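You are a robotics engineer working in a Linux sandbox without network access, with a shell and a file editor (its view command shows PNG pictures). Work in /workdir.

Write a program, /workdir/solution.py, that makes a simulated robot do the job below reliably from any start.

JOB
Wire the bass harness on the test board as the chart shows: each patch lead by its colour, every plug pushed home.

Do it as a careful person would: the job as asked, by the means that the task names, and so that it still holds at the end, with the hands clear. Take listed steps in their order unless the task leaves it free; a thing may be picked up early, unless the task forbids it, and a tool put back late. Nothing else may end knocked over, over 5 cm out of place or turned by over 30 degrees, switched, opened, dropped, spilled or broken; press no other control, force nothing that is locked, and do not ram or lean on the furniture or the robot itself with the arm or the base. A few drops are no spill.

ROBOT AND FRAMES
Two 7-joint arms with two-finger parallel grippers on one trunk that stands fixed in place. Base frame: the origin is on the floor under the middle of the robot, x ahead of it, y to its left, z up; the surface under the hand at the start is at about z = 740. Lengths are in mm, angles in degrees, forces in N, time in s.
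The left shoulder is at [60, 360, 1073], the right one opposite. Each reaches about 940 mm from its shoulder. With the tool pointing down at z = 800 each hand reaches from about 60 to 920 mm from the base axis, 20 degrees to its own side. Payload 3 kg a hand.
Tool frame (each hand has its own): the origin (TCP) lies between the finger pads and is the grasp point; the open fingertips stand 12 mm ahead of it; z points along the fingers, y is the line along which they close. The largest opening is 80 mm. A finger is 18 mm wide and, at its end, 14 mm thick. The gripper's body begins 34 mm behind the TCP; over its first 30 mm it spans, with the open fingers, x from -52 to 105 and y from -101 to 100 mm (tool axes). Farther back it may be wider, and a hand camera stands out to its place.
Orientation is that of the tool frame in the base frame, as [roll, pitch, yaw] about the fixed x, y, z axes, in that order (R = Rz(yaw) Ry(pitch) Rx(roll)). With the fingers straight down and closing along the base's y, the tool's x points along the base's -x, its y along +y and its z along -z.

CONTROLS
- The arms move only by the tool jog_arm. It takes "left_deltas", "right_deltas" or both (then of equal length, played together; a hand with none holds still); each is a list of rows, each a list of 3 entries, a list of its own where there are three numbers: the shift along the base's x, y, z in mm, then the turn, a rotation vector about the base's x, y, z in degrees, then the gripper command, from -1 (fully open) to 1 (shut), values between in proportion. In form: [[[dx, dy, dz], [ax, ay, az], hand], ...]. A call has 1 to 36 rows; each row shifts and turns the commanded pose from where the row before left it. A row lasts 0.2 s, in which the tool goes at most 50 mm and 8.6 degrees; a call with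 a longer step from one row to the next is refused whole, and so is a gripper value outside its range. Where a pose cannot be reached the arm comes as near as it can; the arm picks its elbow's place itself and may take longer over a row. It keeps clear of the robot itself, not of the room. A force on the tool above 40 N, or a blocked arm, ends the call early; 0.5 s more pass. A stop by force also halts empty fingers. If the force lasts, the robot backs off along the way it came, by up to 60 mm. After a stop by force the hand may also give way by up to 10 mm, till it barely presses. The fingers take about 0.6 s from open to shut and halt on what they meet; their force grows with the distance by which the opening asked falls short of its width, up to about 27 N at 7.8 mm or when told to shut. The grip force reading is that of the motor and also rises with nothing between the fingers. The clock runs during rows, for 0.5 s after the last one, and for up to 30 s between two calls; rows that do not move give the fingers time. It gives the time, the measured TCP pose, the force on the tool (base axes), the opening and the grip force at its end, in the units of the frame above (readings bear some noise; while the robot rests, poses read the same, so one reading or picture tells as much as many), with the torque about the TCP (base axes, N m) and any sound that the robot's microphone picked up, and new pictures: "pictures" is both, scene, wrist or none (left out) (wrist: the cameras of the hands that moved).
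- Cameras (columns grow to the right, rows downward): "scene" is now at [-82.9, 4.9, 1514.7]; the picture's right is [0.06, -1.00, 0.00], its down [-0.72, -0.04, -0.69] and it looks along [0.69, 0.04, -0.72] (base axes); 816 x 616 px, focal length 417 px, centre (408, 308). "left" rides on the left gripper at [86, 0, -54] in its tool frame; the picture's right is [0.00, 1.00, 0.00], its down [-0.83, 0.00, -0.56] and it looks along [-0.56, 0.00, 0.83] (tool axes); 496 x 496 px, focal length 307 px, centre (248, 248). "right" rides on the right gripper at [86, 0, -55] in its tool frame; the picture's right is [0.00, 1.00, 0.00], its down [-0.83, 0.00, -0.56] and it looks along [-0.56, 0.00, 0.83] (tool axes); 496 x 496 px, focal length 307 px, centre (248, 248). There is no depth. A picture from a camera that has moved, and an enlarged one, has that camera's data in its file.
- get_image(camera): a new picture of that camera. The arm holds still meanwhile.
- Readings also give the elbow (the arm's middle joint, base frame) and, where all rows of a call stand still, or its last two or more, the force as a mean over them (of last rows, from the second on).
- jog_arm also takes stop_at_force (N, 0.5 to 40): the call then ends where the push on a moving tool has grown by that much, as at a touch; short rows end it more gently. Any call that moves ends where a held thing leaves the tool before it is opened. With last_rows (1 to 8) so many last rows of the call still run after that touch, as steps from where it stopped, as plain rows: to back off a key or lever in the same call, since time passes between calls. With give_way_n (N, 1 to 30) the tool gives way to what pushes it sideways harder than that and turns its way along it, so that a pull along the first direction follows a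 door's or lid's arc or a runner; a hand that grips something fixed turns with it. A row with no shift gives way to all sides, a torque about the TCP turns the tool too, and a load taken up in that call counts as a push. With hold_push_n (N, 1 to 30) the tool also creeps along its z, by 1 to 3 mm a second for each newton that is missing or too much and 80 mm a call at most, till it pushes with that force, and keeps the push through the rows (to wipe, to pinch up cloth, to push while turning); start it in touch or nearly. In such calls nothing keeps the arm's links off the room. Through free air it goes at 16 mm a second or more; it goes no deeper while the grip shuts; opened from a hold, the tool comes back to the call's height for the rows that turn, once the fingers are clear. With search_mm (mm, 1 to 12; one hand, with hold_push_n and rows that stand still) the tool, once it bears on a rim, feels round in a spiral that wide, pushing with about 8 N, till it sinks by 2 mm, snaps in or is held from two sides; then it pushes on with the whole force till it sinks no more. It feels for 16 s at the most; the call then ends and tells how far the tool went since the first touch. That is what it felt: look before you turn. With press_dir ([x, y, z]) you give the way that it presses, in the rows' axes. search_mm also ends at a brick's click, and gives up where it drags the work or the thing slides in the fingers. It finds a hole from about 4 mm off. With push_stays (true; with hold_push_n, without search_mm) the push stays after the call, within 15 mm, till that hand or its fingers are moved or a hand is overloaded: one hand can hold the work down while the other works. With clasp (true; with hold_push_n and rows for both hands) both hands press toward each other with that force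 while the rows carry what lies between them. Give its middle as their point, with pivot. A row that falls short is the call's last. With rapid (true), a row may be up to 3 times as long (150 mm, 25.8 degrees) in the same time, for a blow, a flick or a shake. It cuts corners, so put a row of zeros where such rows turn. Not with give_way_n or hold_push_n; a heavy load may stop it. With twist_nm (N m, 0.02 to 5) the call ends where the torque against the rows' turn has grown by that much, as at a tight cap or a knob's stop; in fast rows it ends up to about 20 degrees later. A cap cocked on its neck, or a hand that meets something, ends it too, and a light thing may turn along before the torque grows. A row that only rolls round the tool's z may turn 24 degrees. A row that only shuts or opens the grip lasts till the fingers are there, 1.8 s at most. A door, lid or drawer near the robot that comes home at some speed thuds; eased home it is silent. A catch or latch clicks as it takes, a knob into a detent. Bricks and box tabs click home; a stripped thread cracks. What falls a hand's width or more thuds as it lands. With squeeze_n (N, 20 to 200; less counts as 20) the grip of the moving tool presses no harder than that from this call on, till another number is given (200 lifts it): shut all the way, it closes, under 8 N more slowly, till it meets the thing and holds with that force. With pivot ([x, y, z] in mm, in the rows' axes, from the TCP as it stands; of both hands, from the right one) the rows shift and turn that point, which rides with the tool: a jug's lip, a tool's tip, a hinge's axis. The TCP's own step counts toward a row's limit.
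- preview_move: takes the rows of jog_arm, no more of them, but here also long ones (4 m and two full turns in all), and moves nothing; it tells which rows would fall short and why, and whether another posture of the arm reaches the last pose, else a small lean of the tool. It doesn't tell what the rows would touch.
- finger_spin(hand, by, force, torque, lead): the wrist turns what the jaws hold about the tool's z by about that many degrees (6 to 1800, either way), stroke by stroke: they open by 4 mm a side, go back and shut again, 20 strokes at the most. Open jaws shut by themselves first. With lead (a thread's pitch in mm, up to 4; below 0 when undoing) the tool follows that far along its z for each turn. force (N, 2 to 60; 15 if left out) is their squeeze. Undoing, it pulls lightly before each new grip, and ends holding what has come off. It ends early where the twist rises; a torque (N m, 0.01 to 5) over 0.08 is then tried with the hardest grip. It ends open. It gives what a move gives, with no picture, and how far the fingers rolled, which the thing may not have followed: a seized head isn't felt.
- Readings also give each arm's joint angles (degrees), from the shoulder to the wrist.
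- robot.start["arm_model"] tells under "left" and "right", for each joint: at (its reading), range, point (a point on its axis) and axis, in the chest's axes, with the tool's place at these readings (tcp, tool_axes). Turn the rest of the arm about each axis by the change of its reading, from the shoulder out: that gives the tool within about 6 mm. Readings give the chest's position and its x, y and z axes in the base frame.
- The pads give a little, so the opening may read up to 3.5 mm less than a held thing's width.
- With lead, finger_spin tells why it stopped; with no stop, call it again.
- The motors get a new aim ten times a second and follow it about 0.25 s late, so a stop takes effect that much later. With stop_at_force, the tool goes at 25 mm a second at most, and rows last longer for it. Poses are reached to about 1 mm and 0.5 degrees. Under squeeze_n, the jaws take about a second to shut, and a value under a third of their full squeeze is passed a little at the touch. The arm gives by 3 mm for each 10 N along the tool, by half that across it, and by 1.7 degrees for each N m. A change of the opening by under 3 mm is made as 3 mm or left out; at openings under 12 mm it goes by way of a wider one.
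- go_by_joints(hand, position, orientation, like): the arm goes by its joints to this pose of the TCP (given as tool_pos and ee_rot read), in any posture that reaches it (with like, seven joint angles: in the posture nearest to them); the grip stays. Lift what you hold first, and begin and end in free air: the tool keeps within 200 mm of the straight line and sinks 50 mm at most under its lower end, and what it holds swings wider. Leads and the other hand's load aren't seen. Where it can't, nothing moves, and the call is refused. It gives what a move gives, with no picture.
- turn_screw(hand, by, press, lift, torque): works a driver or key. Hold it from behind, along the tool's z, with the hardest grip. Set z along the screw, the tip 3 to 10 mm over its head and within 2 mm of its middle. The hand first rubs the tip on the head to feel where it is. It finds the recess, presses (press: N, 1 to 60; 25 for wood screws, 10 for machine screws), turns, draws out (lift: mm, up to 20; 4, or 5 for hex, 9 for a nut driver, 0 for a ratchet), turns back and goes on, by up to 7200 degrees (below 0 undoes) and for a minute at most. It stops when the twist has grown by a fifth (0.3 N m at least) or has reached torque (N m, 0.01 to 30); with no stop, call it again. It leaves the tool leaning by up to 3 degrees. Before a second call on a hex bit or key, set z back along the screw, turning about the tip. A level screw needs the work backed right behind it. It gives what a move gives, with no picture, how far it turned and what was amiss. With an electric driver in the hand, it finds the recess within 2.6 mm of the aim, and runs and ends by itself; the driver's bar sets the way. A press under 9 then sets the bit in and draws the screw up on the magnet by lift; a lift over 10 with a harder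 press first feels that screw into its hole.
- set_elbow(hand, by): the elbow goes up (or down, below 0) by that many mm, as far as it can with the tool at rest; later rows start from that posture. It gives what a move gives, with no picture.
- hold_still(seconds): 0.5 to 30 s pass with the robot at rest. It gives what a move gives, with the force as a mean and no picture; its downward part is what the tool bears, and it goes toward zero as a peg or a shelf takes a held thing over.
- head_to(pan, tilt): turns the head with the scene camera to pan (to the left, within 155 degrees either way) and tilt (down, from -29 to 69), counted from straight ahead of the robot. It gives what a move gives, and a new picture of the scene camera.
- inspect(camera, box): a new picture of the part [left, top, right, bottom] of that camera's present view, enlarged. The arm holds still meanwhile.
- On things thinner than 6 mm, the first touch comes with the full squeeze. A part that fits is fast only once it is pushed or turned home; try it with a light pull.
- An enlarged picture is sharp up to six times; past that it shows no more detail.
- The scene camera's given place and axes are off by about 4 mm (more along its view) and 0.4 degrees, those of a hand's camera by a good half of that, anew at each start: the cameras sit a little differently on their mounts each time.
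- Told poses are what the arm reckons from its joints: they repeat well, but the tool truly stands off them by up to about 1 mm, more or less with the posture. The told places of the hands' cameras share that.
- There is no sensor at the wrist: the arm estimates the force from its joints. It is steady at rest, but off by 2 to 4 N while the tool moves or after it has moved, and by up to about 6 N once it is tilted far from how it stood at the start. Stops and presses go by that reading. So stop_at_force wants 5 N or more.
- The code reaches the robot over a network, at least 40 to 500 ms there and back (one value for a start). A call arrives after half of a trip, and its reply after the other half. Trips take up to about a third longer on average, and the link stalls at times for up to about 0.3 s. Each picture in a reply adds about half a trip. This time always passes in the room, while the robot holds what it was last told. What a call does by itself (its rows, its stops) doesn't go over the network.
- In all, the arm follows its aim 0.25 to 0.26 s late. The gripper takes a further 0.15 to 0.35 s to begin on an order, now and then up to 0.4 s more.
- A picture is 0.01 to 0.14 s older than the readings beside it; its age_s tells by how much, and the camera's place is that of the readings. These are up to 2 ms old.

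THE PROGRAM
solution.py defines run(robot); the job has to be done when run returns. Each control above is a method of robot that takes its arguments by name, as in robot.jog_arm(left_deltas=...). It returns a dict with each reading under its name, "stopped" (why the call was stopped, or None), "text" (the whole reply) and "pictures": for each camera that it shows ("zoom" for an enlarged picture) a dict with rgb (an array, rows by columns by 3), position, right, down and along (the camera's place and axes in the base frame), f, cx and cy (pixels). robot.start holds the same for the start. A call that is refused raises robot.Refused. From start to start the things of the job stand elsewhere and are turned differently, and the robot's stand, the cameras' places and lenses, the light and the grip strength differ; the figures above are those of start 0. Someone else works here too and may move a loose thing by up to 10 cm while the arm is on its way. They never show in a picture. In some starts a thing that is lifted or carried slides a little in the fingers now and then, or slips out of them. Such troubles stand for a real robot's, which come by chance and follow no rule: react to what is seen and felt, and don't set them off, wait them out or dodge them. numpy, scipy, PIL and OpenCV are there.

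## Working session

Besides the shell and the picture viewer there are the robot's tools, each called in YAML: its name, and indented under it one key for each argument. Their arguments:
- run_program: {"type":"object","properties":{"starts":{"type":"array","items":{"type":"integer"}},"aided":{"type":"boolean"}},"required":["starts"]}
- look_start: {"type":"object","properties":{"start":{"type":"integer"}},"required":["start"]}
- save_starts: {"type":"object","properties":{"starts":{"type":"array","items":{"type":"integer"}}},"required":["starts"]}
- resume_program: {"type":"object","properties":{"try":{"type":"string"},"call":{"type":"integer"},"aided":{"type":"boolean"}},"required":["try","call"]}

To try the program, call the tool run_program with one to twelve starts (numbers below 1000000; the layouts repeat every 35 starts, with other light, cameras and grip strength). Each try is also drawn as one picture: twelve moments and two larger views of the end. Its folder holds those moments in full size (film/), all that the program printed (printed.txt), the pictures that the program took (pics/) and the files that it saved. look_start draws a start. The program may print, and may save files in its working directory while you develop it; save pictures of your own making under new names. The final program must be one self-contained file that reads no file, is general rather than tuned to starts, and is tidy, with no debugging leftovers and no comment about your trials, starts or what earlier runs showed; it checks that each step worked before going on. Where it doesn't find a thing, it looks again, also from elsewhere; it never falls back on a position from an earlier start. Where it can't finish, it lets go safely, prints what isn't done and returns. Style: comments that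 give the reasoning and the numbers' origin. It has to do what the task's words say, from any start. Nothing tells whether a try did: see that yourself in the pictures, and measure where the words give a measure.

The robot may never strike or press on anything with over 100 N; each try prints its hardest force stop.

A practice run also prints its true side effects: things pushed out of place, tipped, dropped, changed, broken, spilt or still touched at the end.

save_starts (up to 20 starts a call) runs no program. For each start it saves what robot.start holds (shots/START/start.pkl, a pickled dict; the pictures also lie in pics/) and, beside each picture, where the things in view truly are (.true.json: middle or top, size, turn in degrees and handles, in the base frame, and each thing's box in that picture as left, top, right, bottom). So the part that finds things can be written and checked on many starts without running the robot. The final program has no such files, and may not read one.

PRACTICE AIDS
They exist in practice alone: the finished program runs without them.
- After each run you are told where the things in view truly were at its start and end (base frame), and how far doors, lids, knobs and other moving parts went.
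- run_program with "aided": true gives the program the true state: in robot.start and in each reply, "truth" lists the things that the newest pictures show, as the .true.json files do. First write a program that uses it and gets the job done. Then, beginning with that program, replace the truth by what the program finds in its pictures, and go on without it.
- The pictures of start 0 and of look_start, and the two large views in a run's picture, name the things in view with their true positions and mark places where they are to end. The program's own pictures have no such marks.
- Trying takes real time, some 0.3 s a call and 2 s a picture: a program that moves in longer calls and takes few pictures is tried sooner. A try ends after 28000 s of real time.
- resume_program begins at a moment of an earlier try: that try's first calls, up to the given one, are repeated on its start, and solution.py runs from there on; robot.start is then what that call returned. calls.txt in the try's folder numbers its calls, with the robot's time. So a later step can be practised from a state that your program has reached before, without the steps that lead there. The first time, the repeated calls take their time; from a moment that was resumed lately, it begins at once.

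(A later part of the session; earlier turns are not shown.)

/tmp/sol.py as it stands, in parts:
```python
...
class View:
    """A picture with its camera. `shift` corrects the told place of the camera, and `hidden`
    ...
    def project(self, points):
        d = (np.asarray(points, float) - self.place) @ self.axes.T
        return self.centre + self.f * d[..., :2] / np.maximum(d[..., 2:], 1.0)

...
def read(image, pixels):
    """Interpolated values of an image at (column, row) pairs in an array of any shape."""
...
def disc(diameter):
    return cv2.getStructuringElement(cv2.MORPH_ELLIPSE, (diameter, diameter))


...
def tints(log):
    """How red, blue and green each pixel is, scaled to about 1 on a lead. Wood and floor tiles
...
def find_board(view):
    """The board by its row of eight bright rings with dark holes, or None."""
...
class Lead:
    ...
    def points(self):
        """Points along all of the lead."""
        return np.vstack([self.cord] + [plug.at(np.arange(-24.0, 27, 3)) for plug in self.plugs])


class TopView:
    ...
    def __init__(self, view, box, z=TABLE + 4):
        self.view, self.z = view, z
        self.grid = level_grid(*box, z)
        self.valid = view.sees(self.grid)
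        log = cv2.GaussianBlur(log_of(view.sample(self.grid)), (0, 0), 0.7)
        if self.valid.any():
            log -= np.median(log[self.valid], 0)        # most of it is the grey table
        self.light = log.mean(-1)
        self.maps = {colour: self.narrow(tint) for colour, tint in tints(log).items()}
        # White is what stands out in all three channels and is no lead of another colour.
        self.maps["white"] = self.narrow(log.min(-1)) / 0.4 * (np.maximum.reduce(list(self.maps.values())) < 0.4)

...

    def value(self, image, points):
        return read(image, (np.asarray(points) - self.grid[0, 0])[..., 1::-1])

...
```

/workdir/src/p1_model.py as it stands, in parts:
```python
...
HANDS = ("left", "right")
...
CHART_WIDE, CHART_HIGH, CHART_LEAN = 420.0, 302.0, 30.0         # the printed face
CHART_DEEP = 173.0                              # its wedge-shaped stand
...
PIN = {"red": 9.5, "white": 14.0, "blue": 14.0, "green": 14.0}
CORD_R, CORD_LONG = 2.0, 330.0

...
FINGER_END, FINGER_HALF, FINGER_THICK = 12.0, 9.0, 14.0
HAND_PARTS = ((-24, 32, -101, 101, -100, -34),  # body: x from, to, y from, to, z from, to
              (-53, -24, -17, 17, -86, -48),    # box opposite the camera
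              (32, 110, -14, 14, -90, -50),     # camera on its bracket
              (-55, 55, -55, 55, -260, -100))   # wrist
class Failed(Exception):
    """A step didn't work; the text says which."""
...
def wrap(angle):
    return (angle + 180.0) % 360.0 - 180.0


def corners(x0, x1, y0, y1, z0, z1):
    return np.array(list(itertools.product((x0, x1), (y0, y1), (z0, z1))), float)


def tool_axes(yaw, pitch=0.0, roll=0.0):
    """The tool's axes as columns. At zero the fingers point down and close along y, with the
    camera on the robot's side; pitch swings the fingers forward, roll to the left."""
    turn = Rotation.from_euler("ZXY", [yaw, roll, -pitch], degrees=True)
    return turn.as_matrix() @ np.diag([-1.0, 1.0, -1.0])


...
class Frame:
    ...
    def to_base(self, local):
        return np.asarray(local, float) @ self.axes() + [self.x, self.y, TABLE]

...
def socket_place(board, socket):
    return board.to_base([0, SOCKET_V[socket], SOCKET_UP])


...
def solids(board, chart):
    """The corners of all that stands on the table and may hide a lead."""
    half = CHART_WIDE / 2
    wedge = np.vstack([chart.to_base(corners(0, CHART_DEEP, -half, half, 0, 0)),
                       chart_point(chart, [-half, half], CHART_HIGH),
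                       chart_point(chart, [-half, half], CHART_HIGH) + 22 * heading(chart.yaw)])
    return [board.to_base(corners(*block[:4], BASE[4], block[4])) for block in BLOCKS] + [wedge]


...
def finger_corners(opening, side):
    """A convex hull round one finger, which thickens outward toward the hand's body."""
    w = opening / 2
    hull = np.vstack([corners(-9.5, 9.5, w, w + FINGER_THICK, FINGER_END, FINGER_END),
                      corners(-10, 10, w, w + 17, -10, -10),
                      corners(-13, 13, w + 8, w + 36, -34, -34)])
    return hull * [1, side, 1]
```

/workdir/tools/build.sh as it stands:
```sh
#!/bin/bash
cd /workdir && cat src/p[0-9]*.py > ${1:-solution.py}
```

View /workdir/v/sc0.png

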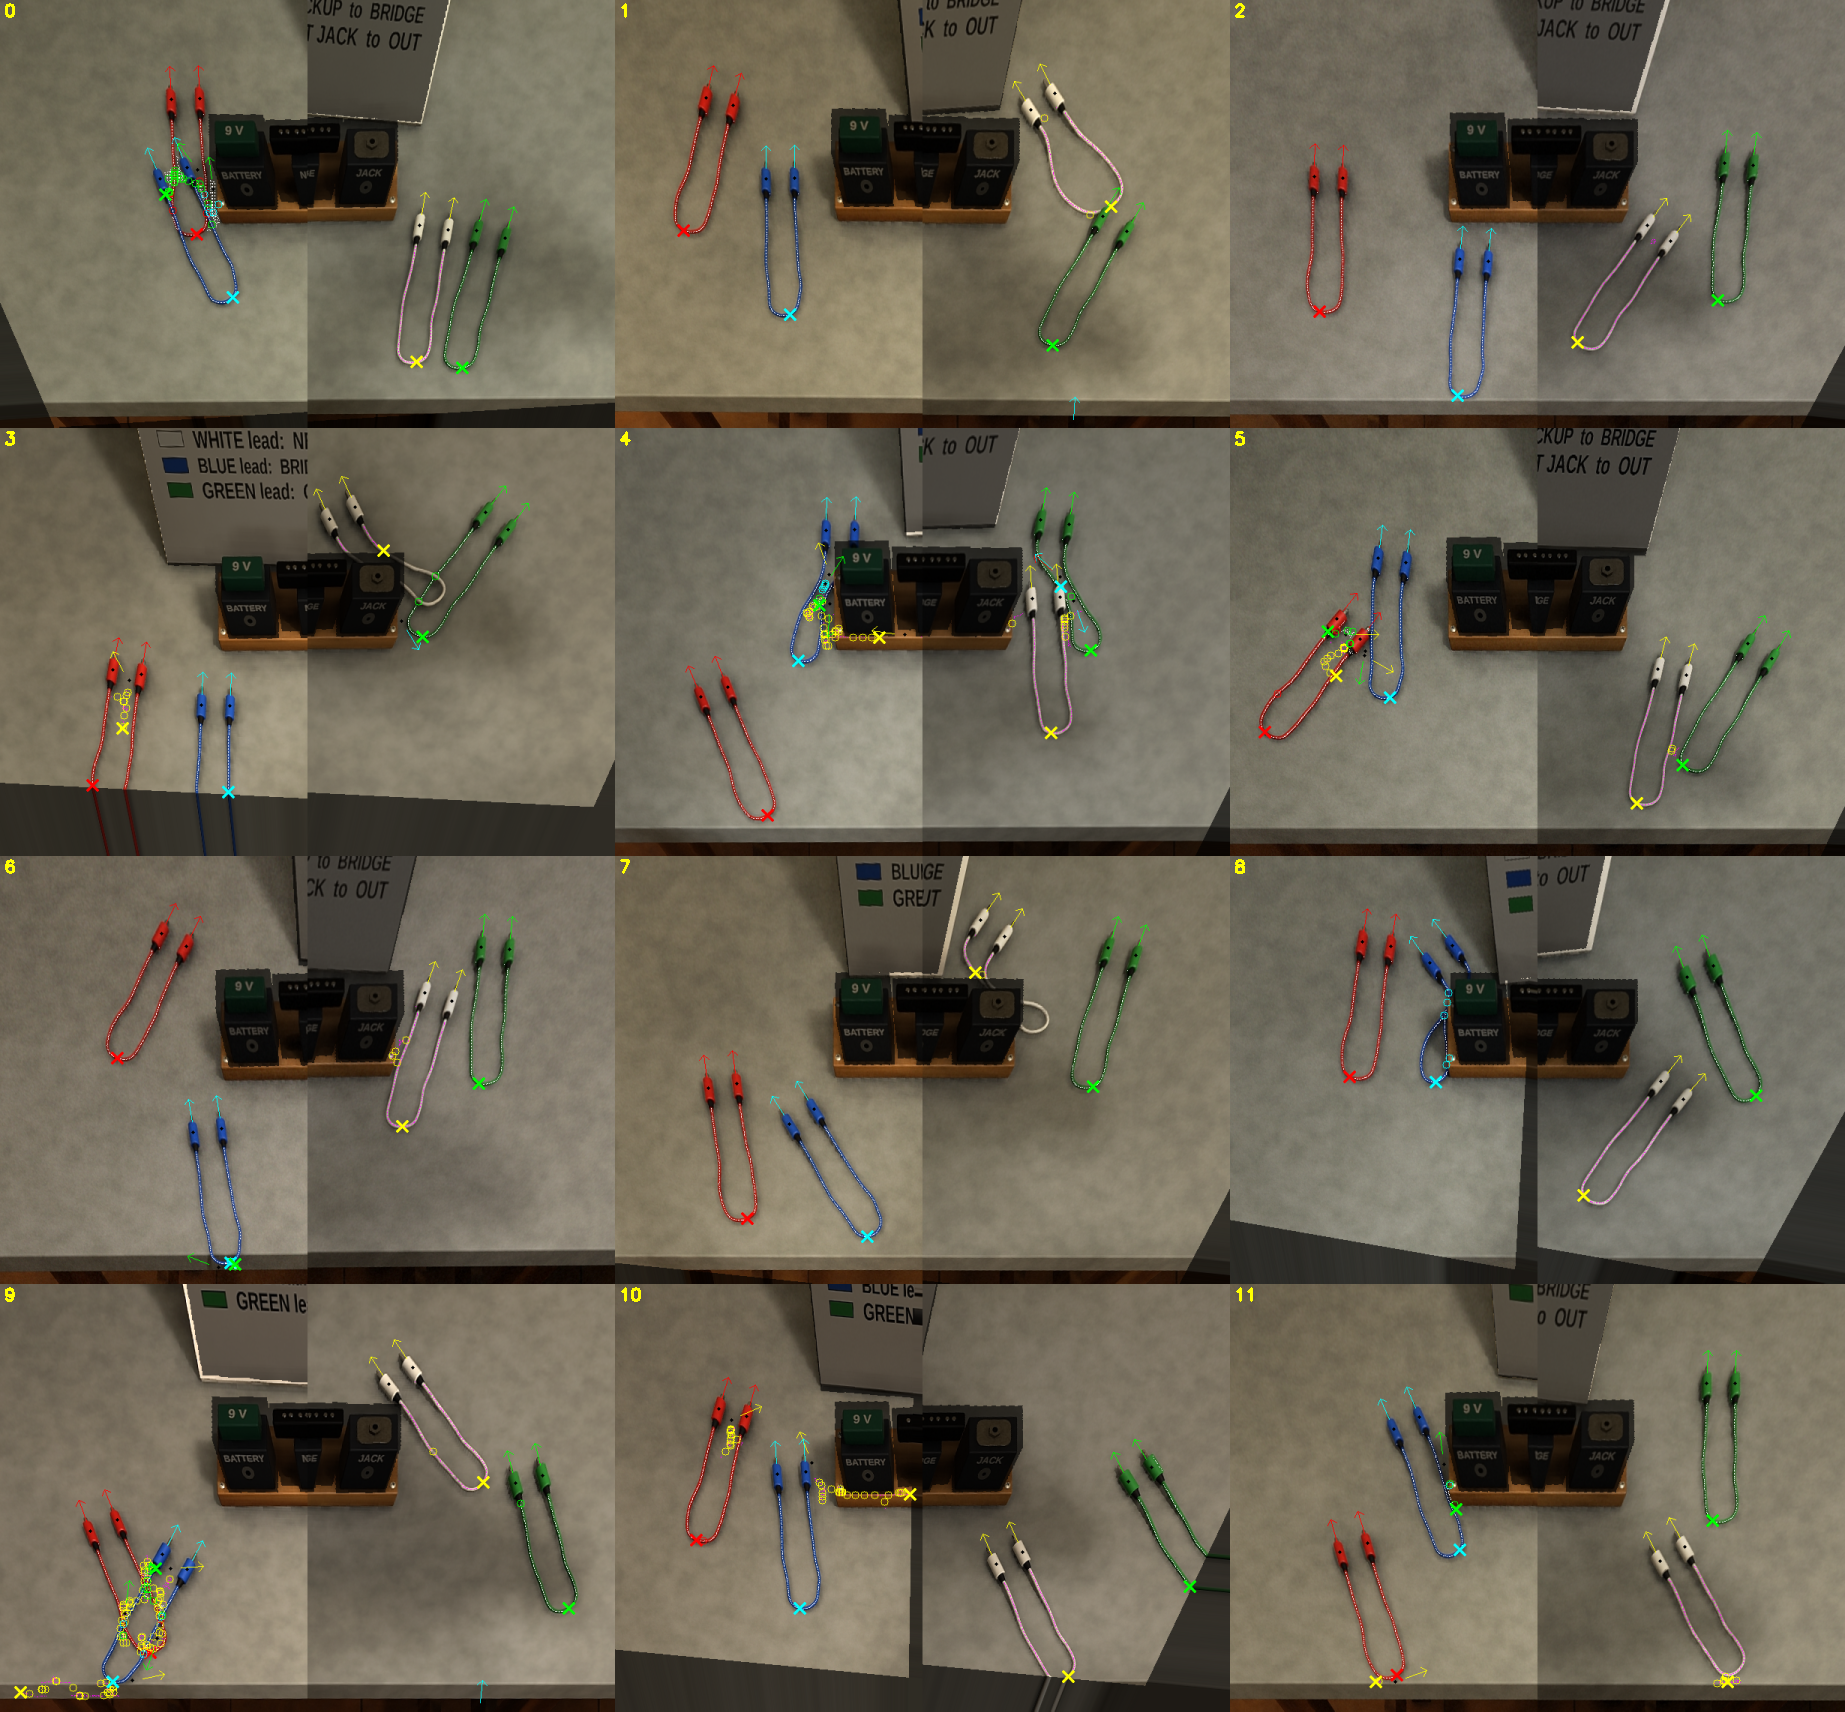

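```bash
cd /workdir && python3 - <<'E'
import re
p='src/p3_leads.py';s=open(p).read()
a=s.index('        self.maps = {colour: self.narrow(tint)');b=s.index('    def value(self')
s=s[:a]+'''        self.maps = {colour: self.narrow(tint, 0.0) for colour, tint in tints(log).items()}
        # White stands out in all three channels from the table near by, which may lie in shade.
        pale = log.min(-1)
        nearby = cv2.medianBlur(np.clip(np.where(self.valid, pale, 0) * 100 + 160, 0, 255).astype(np.uint8), 41)
        self.maps["white"] = self.narrow(pale, (nearby.astype(np.float32) - 160) / 100) / 0.4

    def narrow(self, image, floor):
        """Keeps what rises over the floor and is narrower than 19 mm: plugs and cords, but not
        furniture or patches of light."""
        broad = cv2.morphologyEx(np.where(self.valid, image, np.float32(9)), cv2.MORPH_OPEN, disc(19))
        return np.where(self.valid, np.maximum(image - np.maximum(broad, floor), 0), 0)

'''+s[b:]
open(p,'w').write(s)
p='src/p1_model.py';s=open(p).read()
a=s.index('    half = CHART_WIDE / 2\n    wedge');b=s.index('    return [board.to_base(corners(*block')
s=s[:a]+'''    half, top = CHART_WIDE / 2 + 8, CHART_HIGH * np.cos(np.radians(CHART_LEAN)) + 8
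    wedge = chart.to_base(np.vstack([corners(-8, CHART_DEEP, -half, half, 0, 0),
                                     corners(CHART_DEEP - 30, CHART_DEEP, -half, half, top, top)]))
'''+s[b:]
open(p,'w').write(s)
E
sed -i 's/^CORD_R, CORD_LONG = 2.0, 330.0/CORD_R, CORD_LONG = 2.0, 3300.0/' src/p1_model.py; tools/build.sh /tmp/sol.py; python3 tools/t_leads.py | sed 's/ !!([12][0-9],-\?[0-9])//g'
```

```text
0  zl:r 1.07,1.07 run 181 zl:w 0.77,0.72 run 87 !!(598,-24) !!(634,-6) zl:b 1.11,1.10 run 174 zr:w 1.10,1.09 run 173 zr:g 1.10,1.10 run 175
1  zl:r 1.04,1.04 run 169 zl:w 0.60 run 21 !!(708,7) zl:b 1.10,1.09 run 172 zr:w 1.09,1.09 run 160 zr:g 1.07,1.07 run 172
2  zl:r 1.07,1.07 run 171 zl:b 1.10,1.10 run 173 zr:w 1.08,1.08 run 174 zr:g 1.05,1.05 run 174
3  zl:r 1.10,1.09 run 134 zl:b 1.12,1.12 run 93 zr:w 1.08,1.07 run 45 zr:g 1.07,1.07 run 197
4  zl:r 1.08,1.08 run 170 zl:w 0.63,0.62 run 81 !!(740,-83) !!(597,-127) zl:b 1.08,0.90 run 195 zr:w 1.08,1.07 run 170 zr:g 1.06,1.06 run 187
5  zl:r 0.89,0.88 run 168 zl:b 1.08,1.08 run 174 zr:w 1.05,1.04 run 170 zr:g 1.08,1.08 run 174
6  zl:r 1.05,1.04 run 165 zl:w 0.65,0.65 run 298 !!(669,48) !!(694,-90) zl:b 1.10,1.10 run 168 zr:w 1.11,1.08 run 168 zr:g 1.06,1.05 run 172
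7  zl:r 1.09,1.08 run 172 zl:b 1.11,1.09 run 173 zr:w 1.06,1.03 run 59 zr:g 1.06,1.06 run 179
8  zl:r 1.07,1.07 run 173 zl:b 1.08,1.08 run 186 zr:w 1.10,1.08 run 174 zr:g 1.04,1.02 run 172
9  zl:r 1.07,1.07 run 188 zl:w 0.62 run 71 !!(750,119) zl:b 1.07,1.05 run 175 zr:w 1.10,1.05 run 174 zr:g 1.05,1.03 run 174
10  zl:r 1.07,1.07 run 166 zl:b 1.11,1.11 run 170 zr:w 1.11,1.10 run 163 zr:g 0.91,0.86 run 140
11  zl:r 1.08,1.08 run 171 zl:w 0.60 run 21 !!(662,96) zl:b 1.08,1.07 run 176 zr:w 1.09,1.08 run 181 zr:g 1.05,1.04 run 175 !!(38,3)
12  zl:r 1.08,1.08 run 171 zl:b 0.75 run 22 zr:w 1.10,1.08 run 170 zr:g 1.07,1.06 run 182
13  zl:r 1.07,1.07 run 167 zl:w 0.60 run 0 !!(496,-101) zl:b 1.11,1.11 run 172 zr:w 1.13,1.06 run 166 zr:g 1.06,1.06 run 191
14  zl:r 0.92,0.88 run 167 zl:w 0.66,0.61 run 54 !!(642,-33) !!(723,-9) zl:b 1.07,1.07 run 173 zr:w 1.10,1.08 run 138 zr:g 1.08,1.07 run 172
15  zl:r 1.05,1.05 run 169 zl:w 0.76 run 36 !!(590,101) zl:b 1.11,1.10 run 170 zr:w 1.10,1.07 run 176 zr:g 1.02,1.01 run 170
16  zl:r 1.05,1.04 run 169 zl:w 0.66 run 77 !!(542,124) zl:b 1.08,1.07 run 175 zr:w 1.04,0.96 run 10 zr:g 1.06,1.06 run 170
17  zl:r 1.04,1.03 run 253 zl:w 0.66,0.62 run 0 !!(663,89) !!(691,-143) zl:b 1.10,1.10 run 174 zr:w 1.09,1.09 run 172 zr:g 1.08,1.07 run 174
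18  zl:r 1.07,1.06 run 165 zl:b 1.08,0.70 run 170 !!(162,-172) zr:w 1.07,1.07 run 181 zr:g 1.02,1.00 run 170
19  zl:r 1.09,1.08 run 169 zl:b 1.07,1.05 run 7 zr:w 1.11,1.11 run 168 zr:g 1.05,1.03 run 169
20  zl:r 1.10,1.08 run 174 zl:w 0.65 run 22 !!(738,-7) zl:b 1.08,1.07 run 126 zr:w 1.10,1.09 run 178 zr:g 1.10,1.10 run 171
21  zl:r 1.09,1.09 run 165 zl:b 1.10,1.09 run 168 zr:w 1.10,1.08 run 166 zr:g 1.08,1.08 run 169
22  zl:r 1.08,1.07 run 168 zl:b 1.10,1.08 run 172 zr:w 1.09,1.07 run 169 zr:g 1.08,1.08 run 169
23  zl:r 1.07,1.07 run 169 zl:b 1.09,0.96 run 255 zr:w 1.11,1.09 run 169 zr:g 0.93,0.91 run 168
24  zl:r 1.08,1.07 run 168 zl:b 1.06,1.05 run 170 zr:w 1.11,1.09 run 184 zr:g 1.06,1.06 run 174
25  zl:r 1.07,1.07 run 188 zl:b 1.11,1.11 run 170 zr:w 1.12,1.07 run 272 zr:g 1.08,1.08 run 172
26  zl:r 1.03,1.02 run 163 zl:w 0.65,0.62 run 143 !!(676,5) !!(642,5) zl:b 1.08,1.07 run 201 zr:w 1.09,1.08 run 181 zr:g 1.07,1.06 run 170
27  zl:r 1.07,1.06 run 166 zl:w 0.62 run 73 !!(694,-176) zl:b 1.08,1.07 run 171 zr:w 1.06,1.00 run 171 zr:g 1.08,1.07 run 171
28  zl:r 1.11,1.11 run 79 zl:w 0.61 run 21 !!(556,-7) zl:b 1.13,1.12 run 81 zr:w 1.12,1.10 run 92 zr:g 1.04,1.02 run 169
29  zl:r 1.06,1.06 run 165 zl:w 0.64 run 75 !!(497,47) zl:b 1.08,0.92 run 288 zr:w 1.10,1.08 run 42 zr:g 1.07,1.06 run 200
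30  zl:r 1.07,1.07 run 169 zl:b 1.07,1.06 run 175 zr:w 1.08,1.07 run 171 zr:g 1.05,1.05 run 189
31  zl:r 1.03,1.03 run 189 zl:w 0.62 run 9 !!(642,-145) zl:b 1.02,1.01 run 172 zr:w 1.07,1.07 run 171 zr:g 1.04,1.03 run 173
32  zl:r 1.06,1.05 run 164 zl:w 0.63,0.63 run 60 !!(628,-148) !!(575,-168) zl:b 1.08,1.08 run 169 zr:w 1.10,1.09 run 170 zr:g 1.07,1.06 run 171
33  zl:r 1.05,1.05 run 168 zl:w 0.61 run 0 !!(652,57) zl:b 1.10,1.09 run 171 zr:w 1.08,1.07 run 171 zr:g 1.08,1.07 run 174
34  zl:r 1.05,1.04 run 39 zl:w 0.66 run 32 !!(600,-2) zl:b 1.10,1.10 run 173 zr:w 1.09,1.08 run 177 zr:g 1.06,1.04 run 175
1.2033825509999971
```

View /workdir/v/sc1.png

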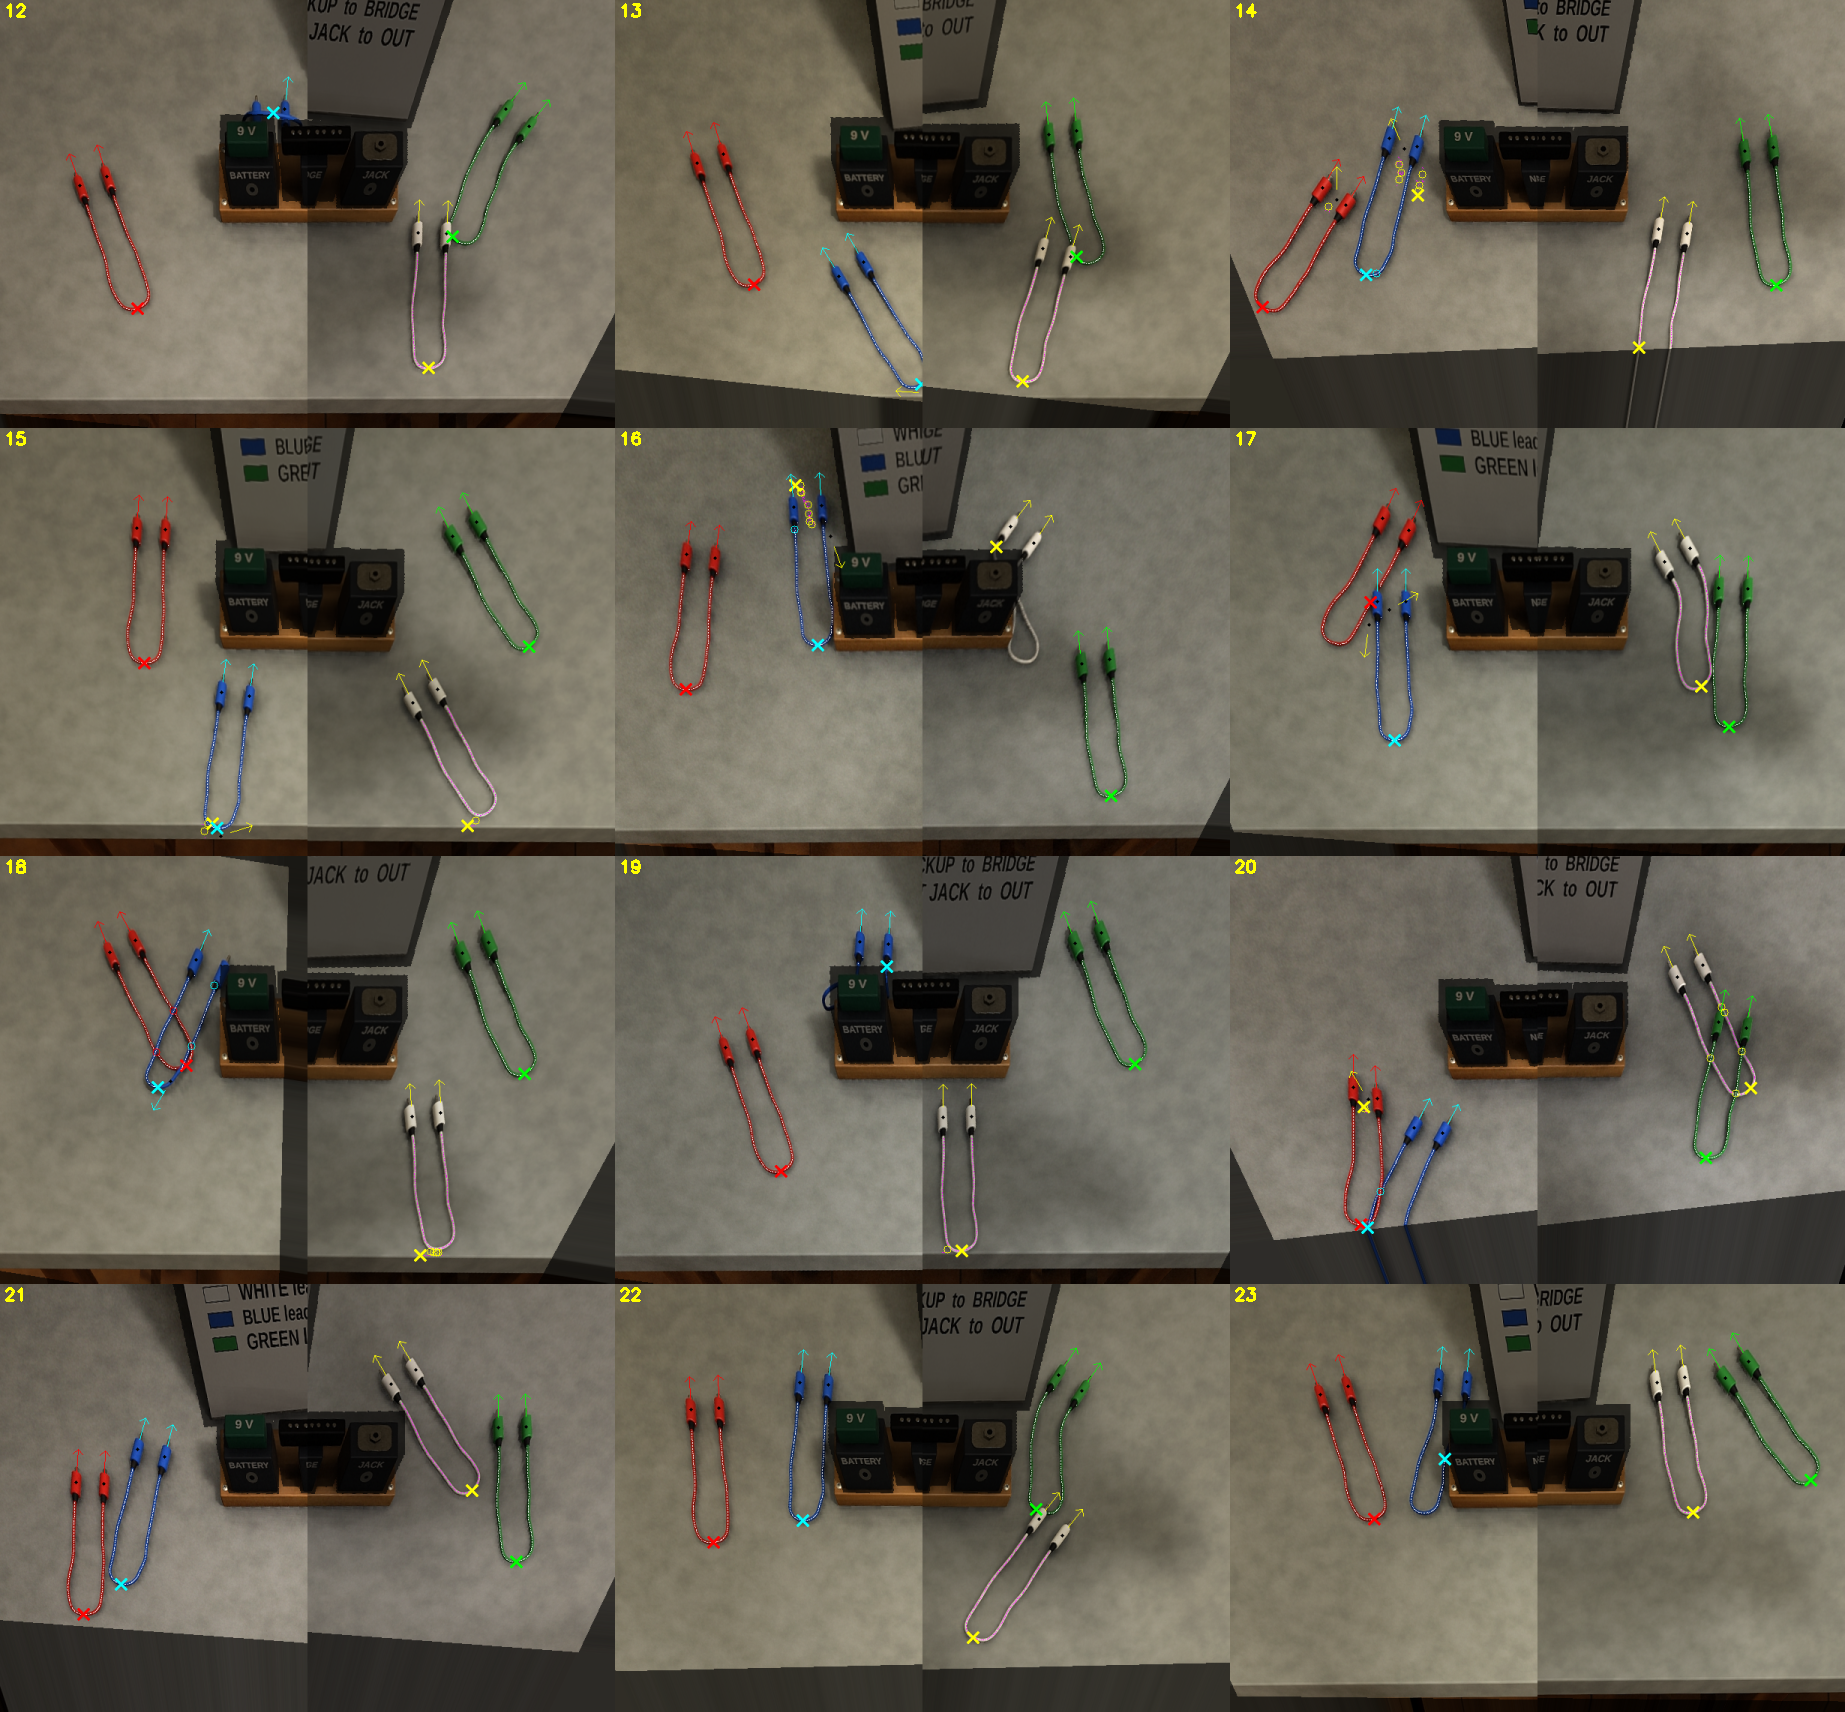

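```bash
cd /workdir && sed -i 's/^CORD_R, CORD_LONG = 2.0, 3300.0/CORD_R, CORD_LONG = 2.0, 340.0/' src/p1_model.py && cat > src/p5_arm.py <<'E'


# ==== One arm ===================================================================================

def pose_of(place, yaw=0.0, pitch=0.0, roll=0.0):
    """Poses are six numbers: the TCP's place, then the angles that tool_axes takes."""
    return np.array([*place, yaw, pitch, roll], float)


def moved(pose, shift):
    return pose + np.r_[shift, 0, 0, 0]


def raised(pose, by):
    return moved(pose, [0, 0, by])


def on_tool(pose, points):
    """Base coordinates of points given in the tool frame."""
    return pose[:3] + np.asarray(points, float) @ tool_axes(*pose[3:]).T


def tip_drop(pitch):
    """How far the lowest edge of the fingertips lies under the TCP."""
    return FINGER_END * np.cos(np.radians(pitch)) + FINGER_HALF * abs(np.sin(np.radians(pitch)))


def lattice(x0, x1, y0, y1, z0, z1, step):
    axes = [np.linspace(a, b, int((b - a) // step) + 2) for a, b in ((x0, x1), (y0, y1), (z0, z1))]
    return np.stack(np.meshgrid(*axes), -1).reshape(-1, 3)


BODY_POINTS = np.vstack([lattice(*part, 22 if part[4] > -200 else 60) for part in HAND_PARTS])


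def finger_points(opening):
    rings = [finger_corners(opening, side).reshape(3, 8, 3) for side in (-1, 1)]
    return np.vstack([(ring[k] + share * (ring[k + 1] - ring[k]))
                      for ring in rings for k in (0, 1) for share in (0, 0.5, 1)])


class Arm:
    """The robot's rows are steps from the pose last commanded, so this class keeps that pose."""

    def __init__(self, robot, hand):
        self.robot, self.hand = robot, hand
        self.side = 1 if hand == "left" else -1
        self.shoulder = np.array([60.0, 360.0 * self.side, 1073.0])     # task description
        self.home = pose_of([400, 515 * self.side, 1060])   # leaves the table in the head camera's view
        self.reply = robot.start
        self.aim = np.zeros(6)
        self.aim = self.pose()
        self.opening = 80.0
        self.camera_error = None                # true place of its camera less the told one, tool axes

    # ---- readings
    def pose(self):
        axes = Rotation.from_euler("xyz", self.reply[self.hand + "_ee_rot"], degrees=True).as_matrix()
        yaw, roll, pitch = Rotation.from_matrix(axes @ np.diag([-1.0, 1, -1])).as_euler("ZXY", degrees=True)
        return pose_of(self.reply[self.hand + "_tool_pos"], self.aim[3] + wrap(yaw - self.aim[3]), -pitch, roll)

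    def width(self):
        return self.reply[self.hand + "_grip_width"]

    def force(self):
        return np.array(self.reply.get(self.hand + "_mean force", self.reply[self.hand + "_force"]), float)

    def heard(self, sound):
        return any(line.startswith("heard") and sound in line for line in self.reply["text"].splitlines())

    # ---- reach
    def slack(self, pose):
        """How much reach is left at a pose; negative if it can't be taken. The wrist's middle
        lies 207 mm behind the TCP and 88 mm aside, and gets 715 mm from the shoulder at most
        (arm_model). The last joint turns 119 degrees outward and 209 inward."""
        axes = tool_axes(*pose[3:])
        flange = pose[:3] - 207 * axes[:, 2] - self.shoulder
        out = flange - axes[:, 2] * (flange @ axes[:, 2])
        out /= np.linalg.norm(out)
        twist = np.degrees(np.arctan2(-out @ axes[:, 1], -out @ axes[:, 0]))
        expected = pose[3] - np.degrees(np.arctan2(flange[1], flange[0]))
        twist = self.side * (expected + wrap(twist - expected))
        return min(705 - np.linalg.norm(flange - 88 * out), 3 * (107 - twist), 3 * (twist + 195))

    # ---- moving
    def jog(self, rows, **options):
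        options.setdefault("pictures", "none")
        self.reply = self.robot.jog_arm(**{self.hand + "_deltas": rows}, **options)
        if self.reply["stopped"]:
            self.aim = self.pose()
        return self.reply["stopped"]

    def rows_to(self, pose, step):
        """Rows for a straight move of at most `step` mm and 8 degrees each."""
        start, way = self.aim, pose - self.aim
        count = int(max(np.linalg.norm(way[:3]) / step, abs(way[3:]).sum() / 8)) + 1
        rows = []
        for k in range(count):
            a, b = start + way * k / count, start + way * (k + 1) / count
            turn = Rotation.from_matrix(tool_axes(*b[3:]) @ tool_axes(*a[3:]).T).as_rotvec(degrees=True)
            rows.append([(b - a)[:3].tolist(), turn.tolist(), 1 - self.opening / 40])
        self.aim = pose.copy()
        return rows

    def still(self, count):
        return [[[0, 0, 0], [0, 0, 0], 1 - self.opening / 40]] * count

    def move(self, *poses, step=40.0, rest=1, **options):
        """Goes through the poses; returns why it was stopped, or None."""
        rows = [row for pose in poses for row in self.rows_to(pose, step)] + self.still(rest)
        for k in range(0, len(rows), 36):
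            if self.jog(rows[k:k + 36], **options):
                return self.reply["stopped"]
        return None

    def go(self, *poses, **options):
        """A move through free air, which has to arrive."""
        stopped = self.move(*poses, **options)
        if stopped:
            raise Failed(f"the {self.hand} arm was stopped: {stopped}")
        if np.linalg.norm((self.pose() - self.aim)[:3]) > 6:
            self.jog(self.still(4))             # it may just be late
            if np.linalg.norm((self.pose() - self.aim)[:3]) > 6:
                self.aim = self.pose()
                raise Failed(f"the {self.hand} arm didn't reach its aim")

    def settle(self, pose, within=0.25):
        """The arm stops up to 1 mm short of its aim; this aims past it by as much."""
        for _ in range(3):
            miss = pose - self.pose()
            if np.linalg.norm(miss[:3]) < within and abs(miss[3:]).max() < 0.3:
                break
            self.go(self.aim + miss, rest=2)

    def grip(self, opening):
        self.opening = opening
        self.jog(self.still(5))

    # ---- looking
    def view(self, picture, hidden=()):
        pose = self.pose()
        shift = 0.0 if self.camera_error is None else tool_axes(*pose[3:]) @ self.camera_error
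        return View(picture, shift, hidden)

    def own_parts(self):
        """The fingers and the hand's body, with a margin, as they cover the hand's picture."""
        pose, width = self.pose(), self.width()
        fingers = [np.vstack([finger_corners(width + more, side) + [0, 0, 1.5] for more in (-3, 5)]) for side in (-1, 1)]
        return [on_tool(pose, part) for part in fingers + [corners(-24, 34, -101, 101, -40, -31)]]

    def look(self, hidden=()):
        self.reply = {**self.reply, **self.robot.get_image(camera=self.hand)}
        return self.view(self.reply["pictures"][self.hand], hidden)

    def zoom(self, points, hidden=()):
        """An enlarged picture that holds these points. The camera's data come from the task
        description, which is close enough to choose the part."""
        pose = self.pose()
        right, down, along = np.array([[0, 1, 0], [-0.83, 0, -0.56], [-0.56, 0, 0.83]]) @ tool_axes(*pose[3:]).T
        whole = View(dict(rgb=np.zeros((496, 496, 3)), position=on_tool(pose, [86, 0, -54]),
                          right=right, down=down, along=along, f=307, cx=248, cy=248))
        reply = self.robot.inspect(camera=self.hand, box=zoom_box(whole, points))
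        return self.view(reply["pictures"]["zoom"], hidden)


def zoom_box(view, points):
    """A box of the picture's own shape round these points; six times is as sharp as it gets."""
    size = np.array(view.rgb.shape[1::-1])
    pixels = np.clip(view.project(points).reshape(-1, 2), 0, size)
    half = size / 2 * np.clip(((np.ptp(pixels, axis=0) + 12) / size).max(), 1 / 6, 1)
    middle = np.clip((pixels.min(0) + pixels.max(0)) / 2, half, size - half)
    return [int(a) for a in np.rint(np.r_[middle - half, middle + half])]
E
tools/build.sh && cat >> solution.py <<'E'

import pickle
def run(robot):
    out={};arms={h:Arm(robot,h) for h in HANDS}
    for a in arms.values(): a.go(a.home)
    r=robot.get_image(camera='scene');print(list(r.keys()),r['text'][:200])
    sc=View(r['pictures']['scene'])
    z=robot.inspect(camera='scene',box=zoom_box(sc,corners(560,780,-400,320,740,820)));print(list(z.keys()))
    b=find_board(View(z['pictures']['zoom']));out['board']=(b.x,b.y,b.yaw)
    def keep(k,v,a): out[a.hand,k]=dict(rgb=v.rgb.astype(np.uint8),position=v.place,right=v.axes[0],down=v.axes[1],along=v.axes[2],f=v.f,cx=v.centre[0]+.5,cy=v.centre[1]+.5,pose=a.pose(),width=a.width())
    for h,a in arms.items():
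        a.opening=50
        p=pose_of(b.to_base([-190,a.side*60,70]),0,-15)
        a.go(raised(p,100),p)
        keep('full',a.look(),a)
        for s in (-1,1): keep(('tip',s),a.zoom(on_tool(a.pose(),corners(-9,9,s*22,s*42,-10,14))),a)
        keep('tips',a.zoom(on_tool(a.pose(),corners(-9,9,-42,42,-10,14))),a)
        a.opening=80
        p=pose_of(b.to_base([-150,0,90]),0,15);a.go(p);keep('board',a.look(),a)
        for k in ((0,2) if h=='left' else (4,7)):
            a.opening=40
            p=pose_of(socket_place(b,k)+[-50,0,8],0,15);a.go(raised(p,20),p);m=a.pose()-p;a.settle(p)
            print(h,k,np.round(m,2),np.round(a.pose()-p,2),round(a.slack(p)),a.reply[h+'_joint angles'][6])
            keep(('sock',k),a.zoom(socket_place(b,k)+corners(0,0,-18,18,-18,18)),a)
        a.go(raised(p,150),a.home)
    pickle.dump(out,open('cal.pkl','wb'))
E
```

```text
(no output)
```

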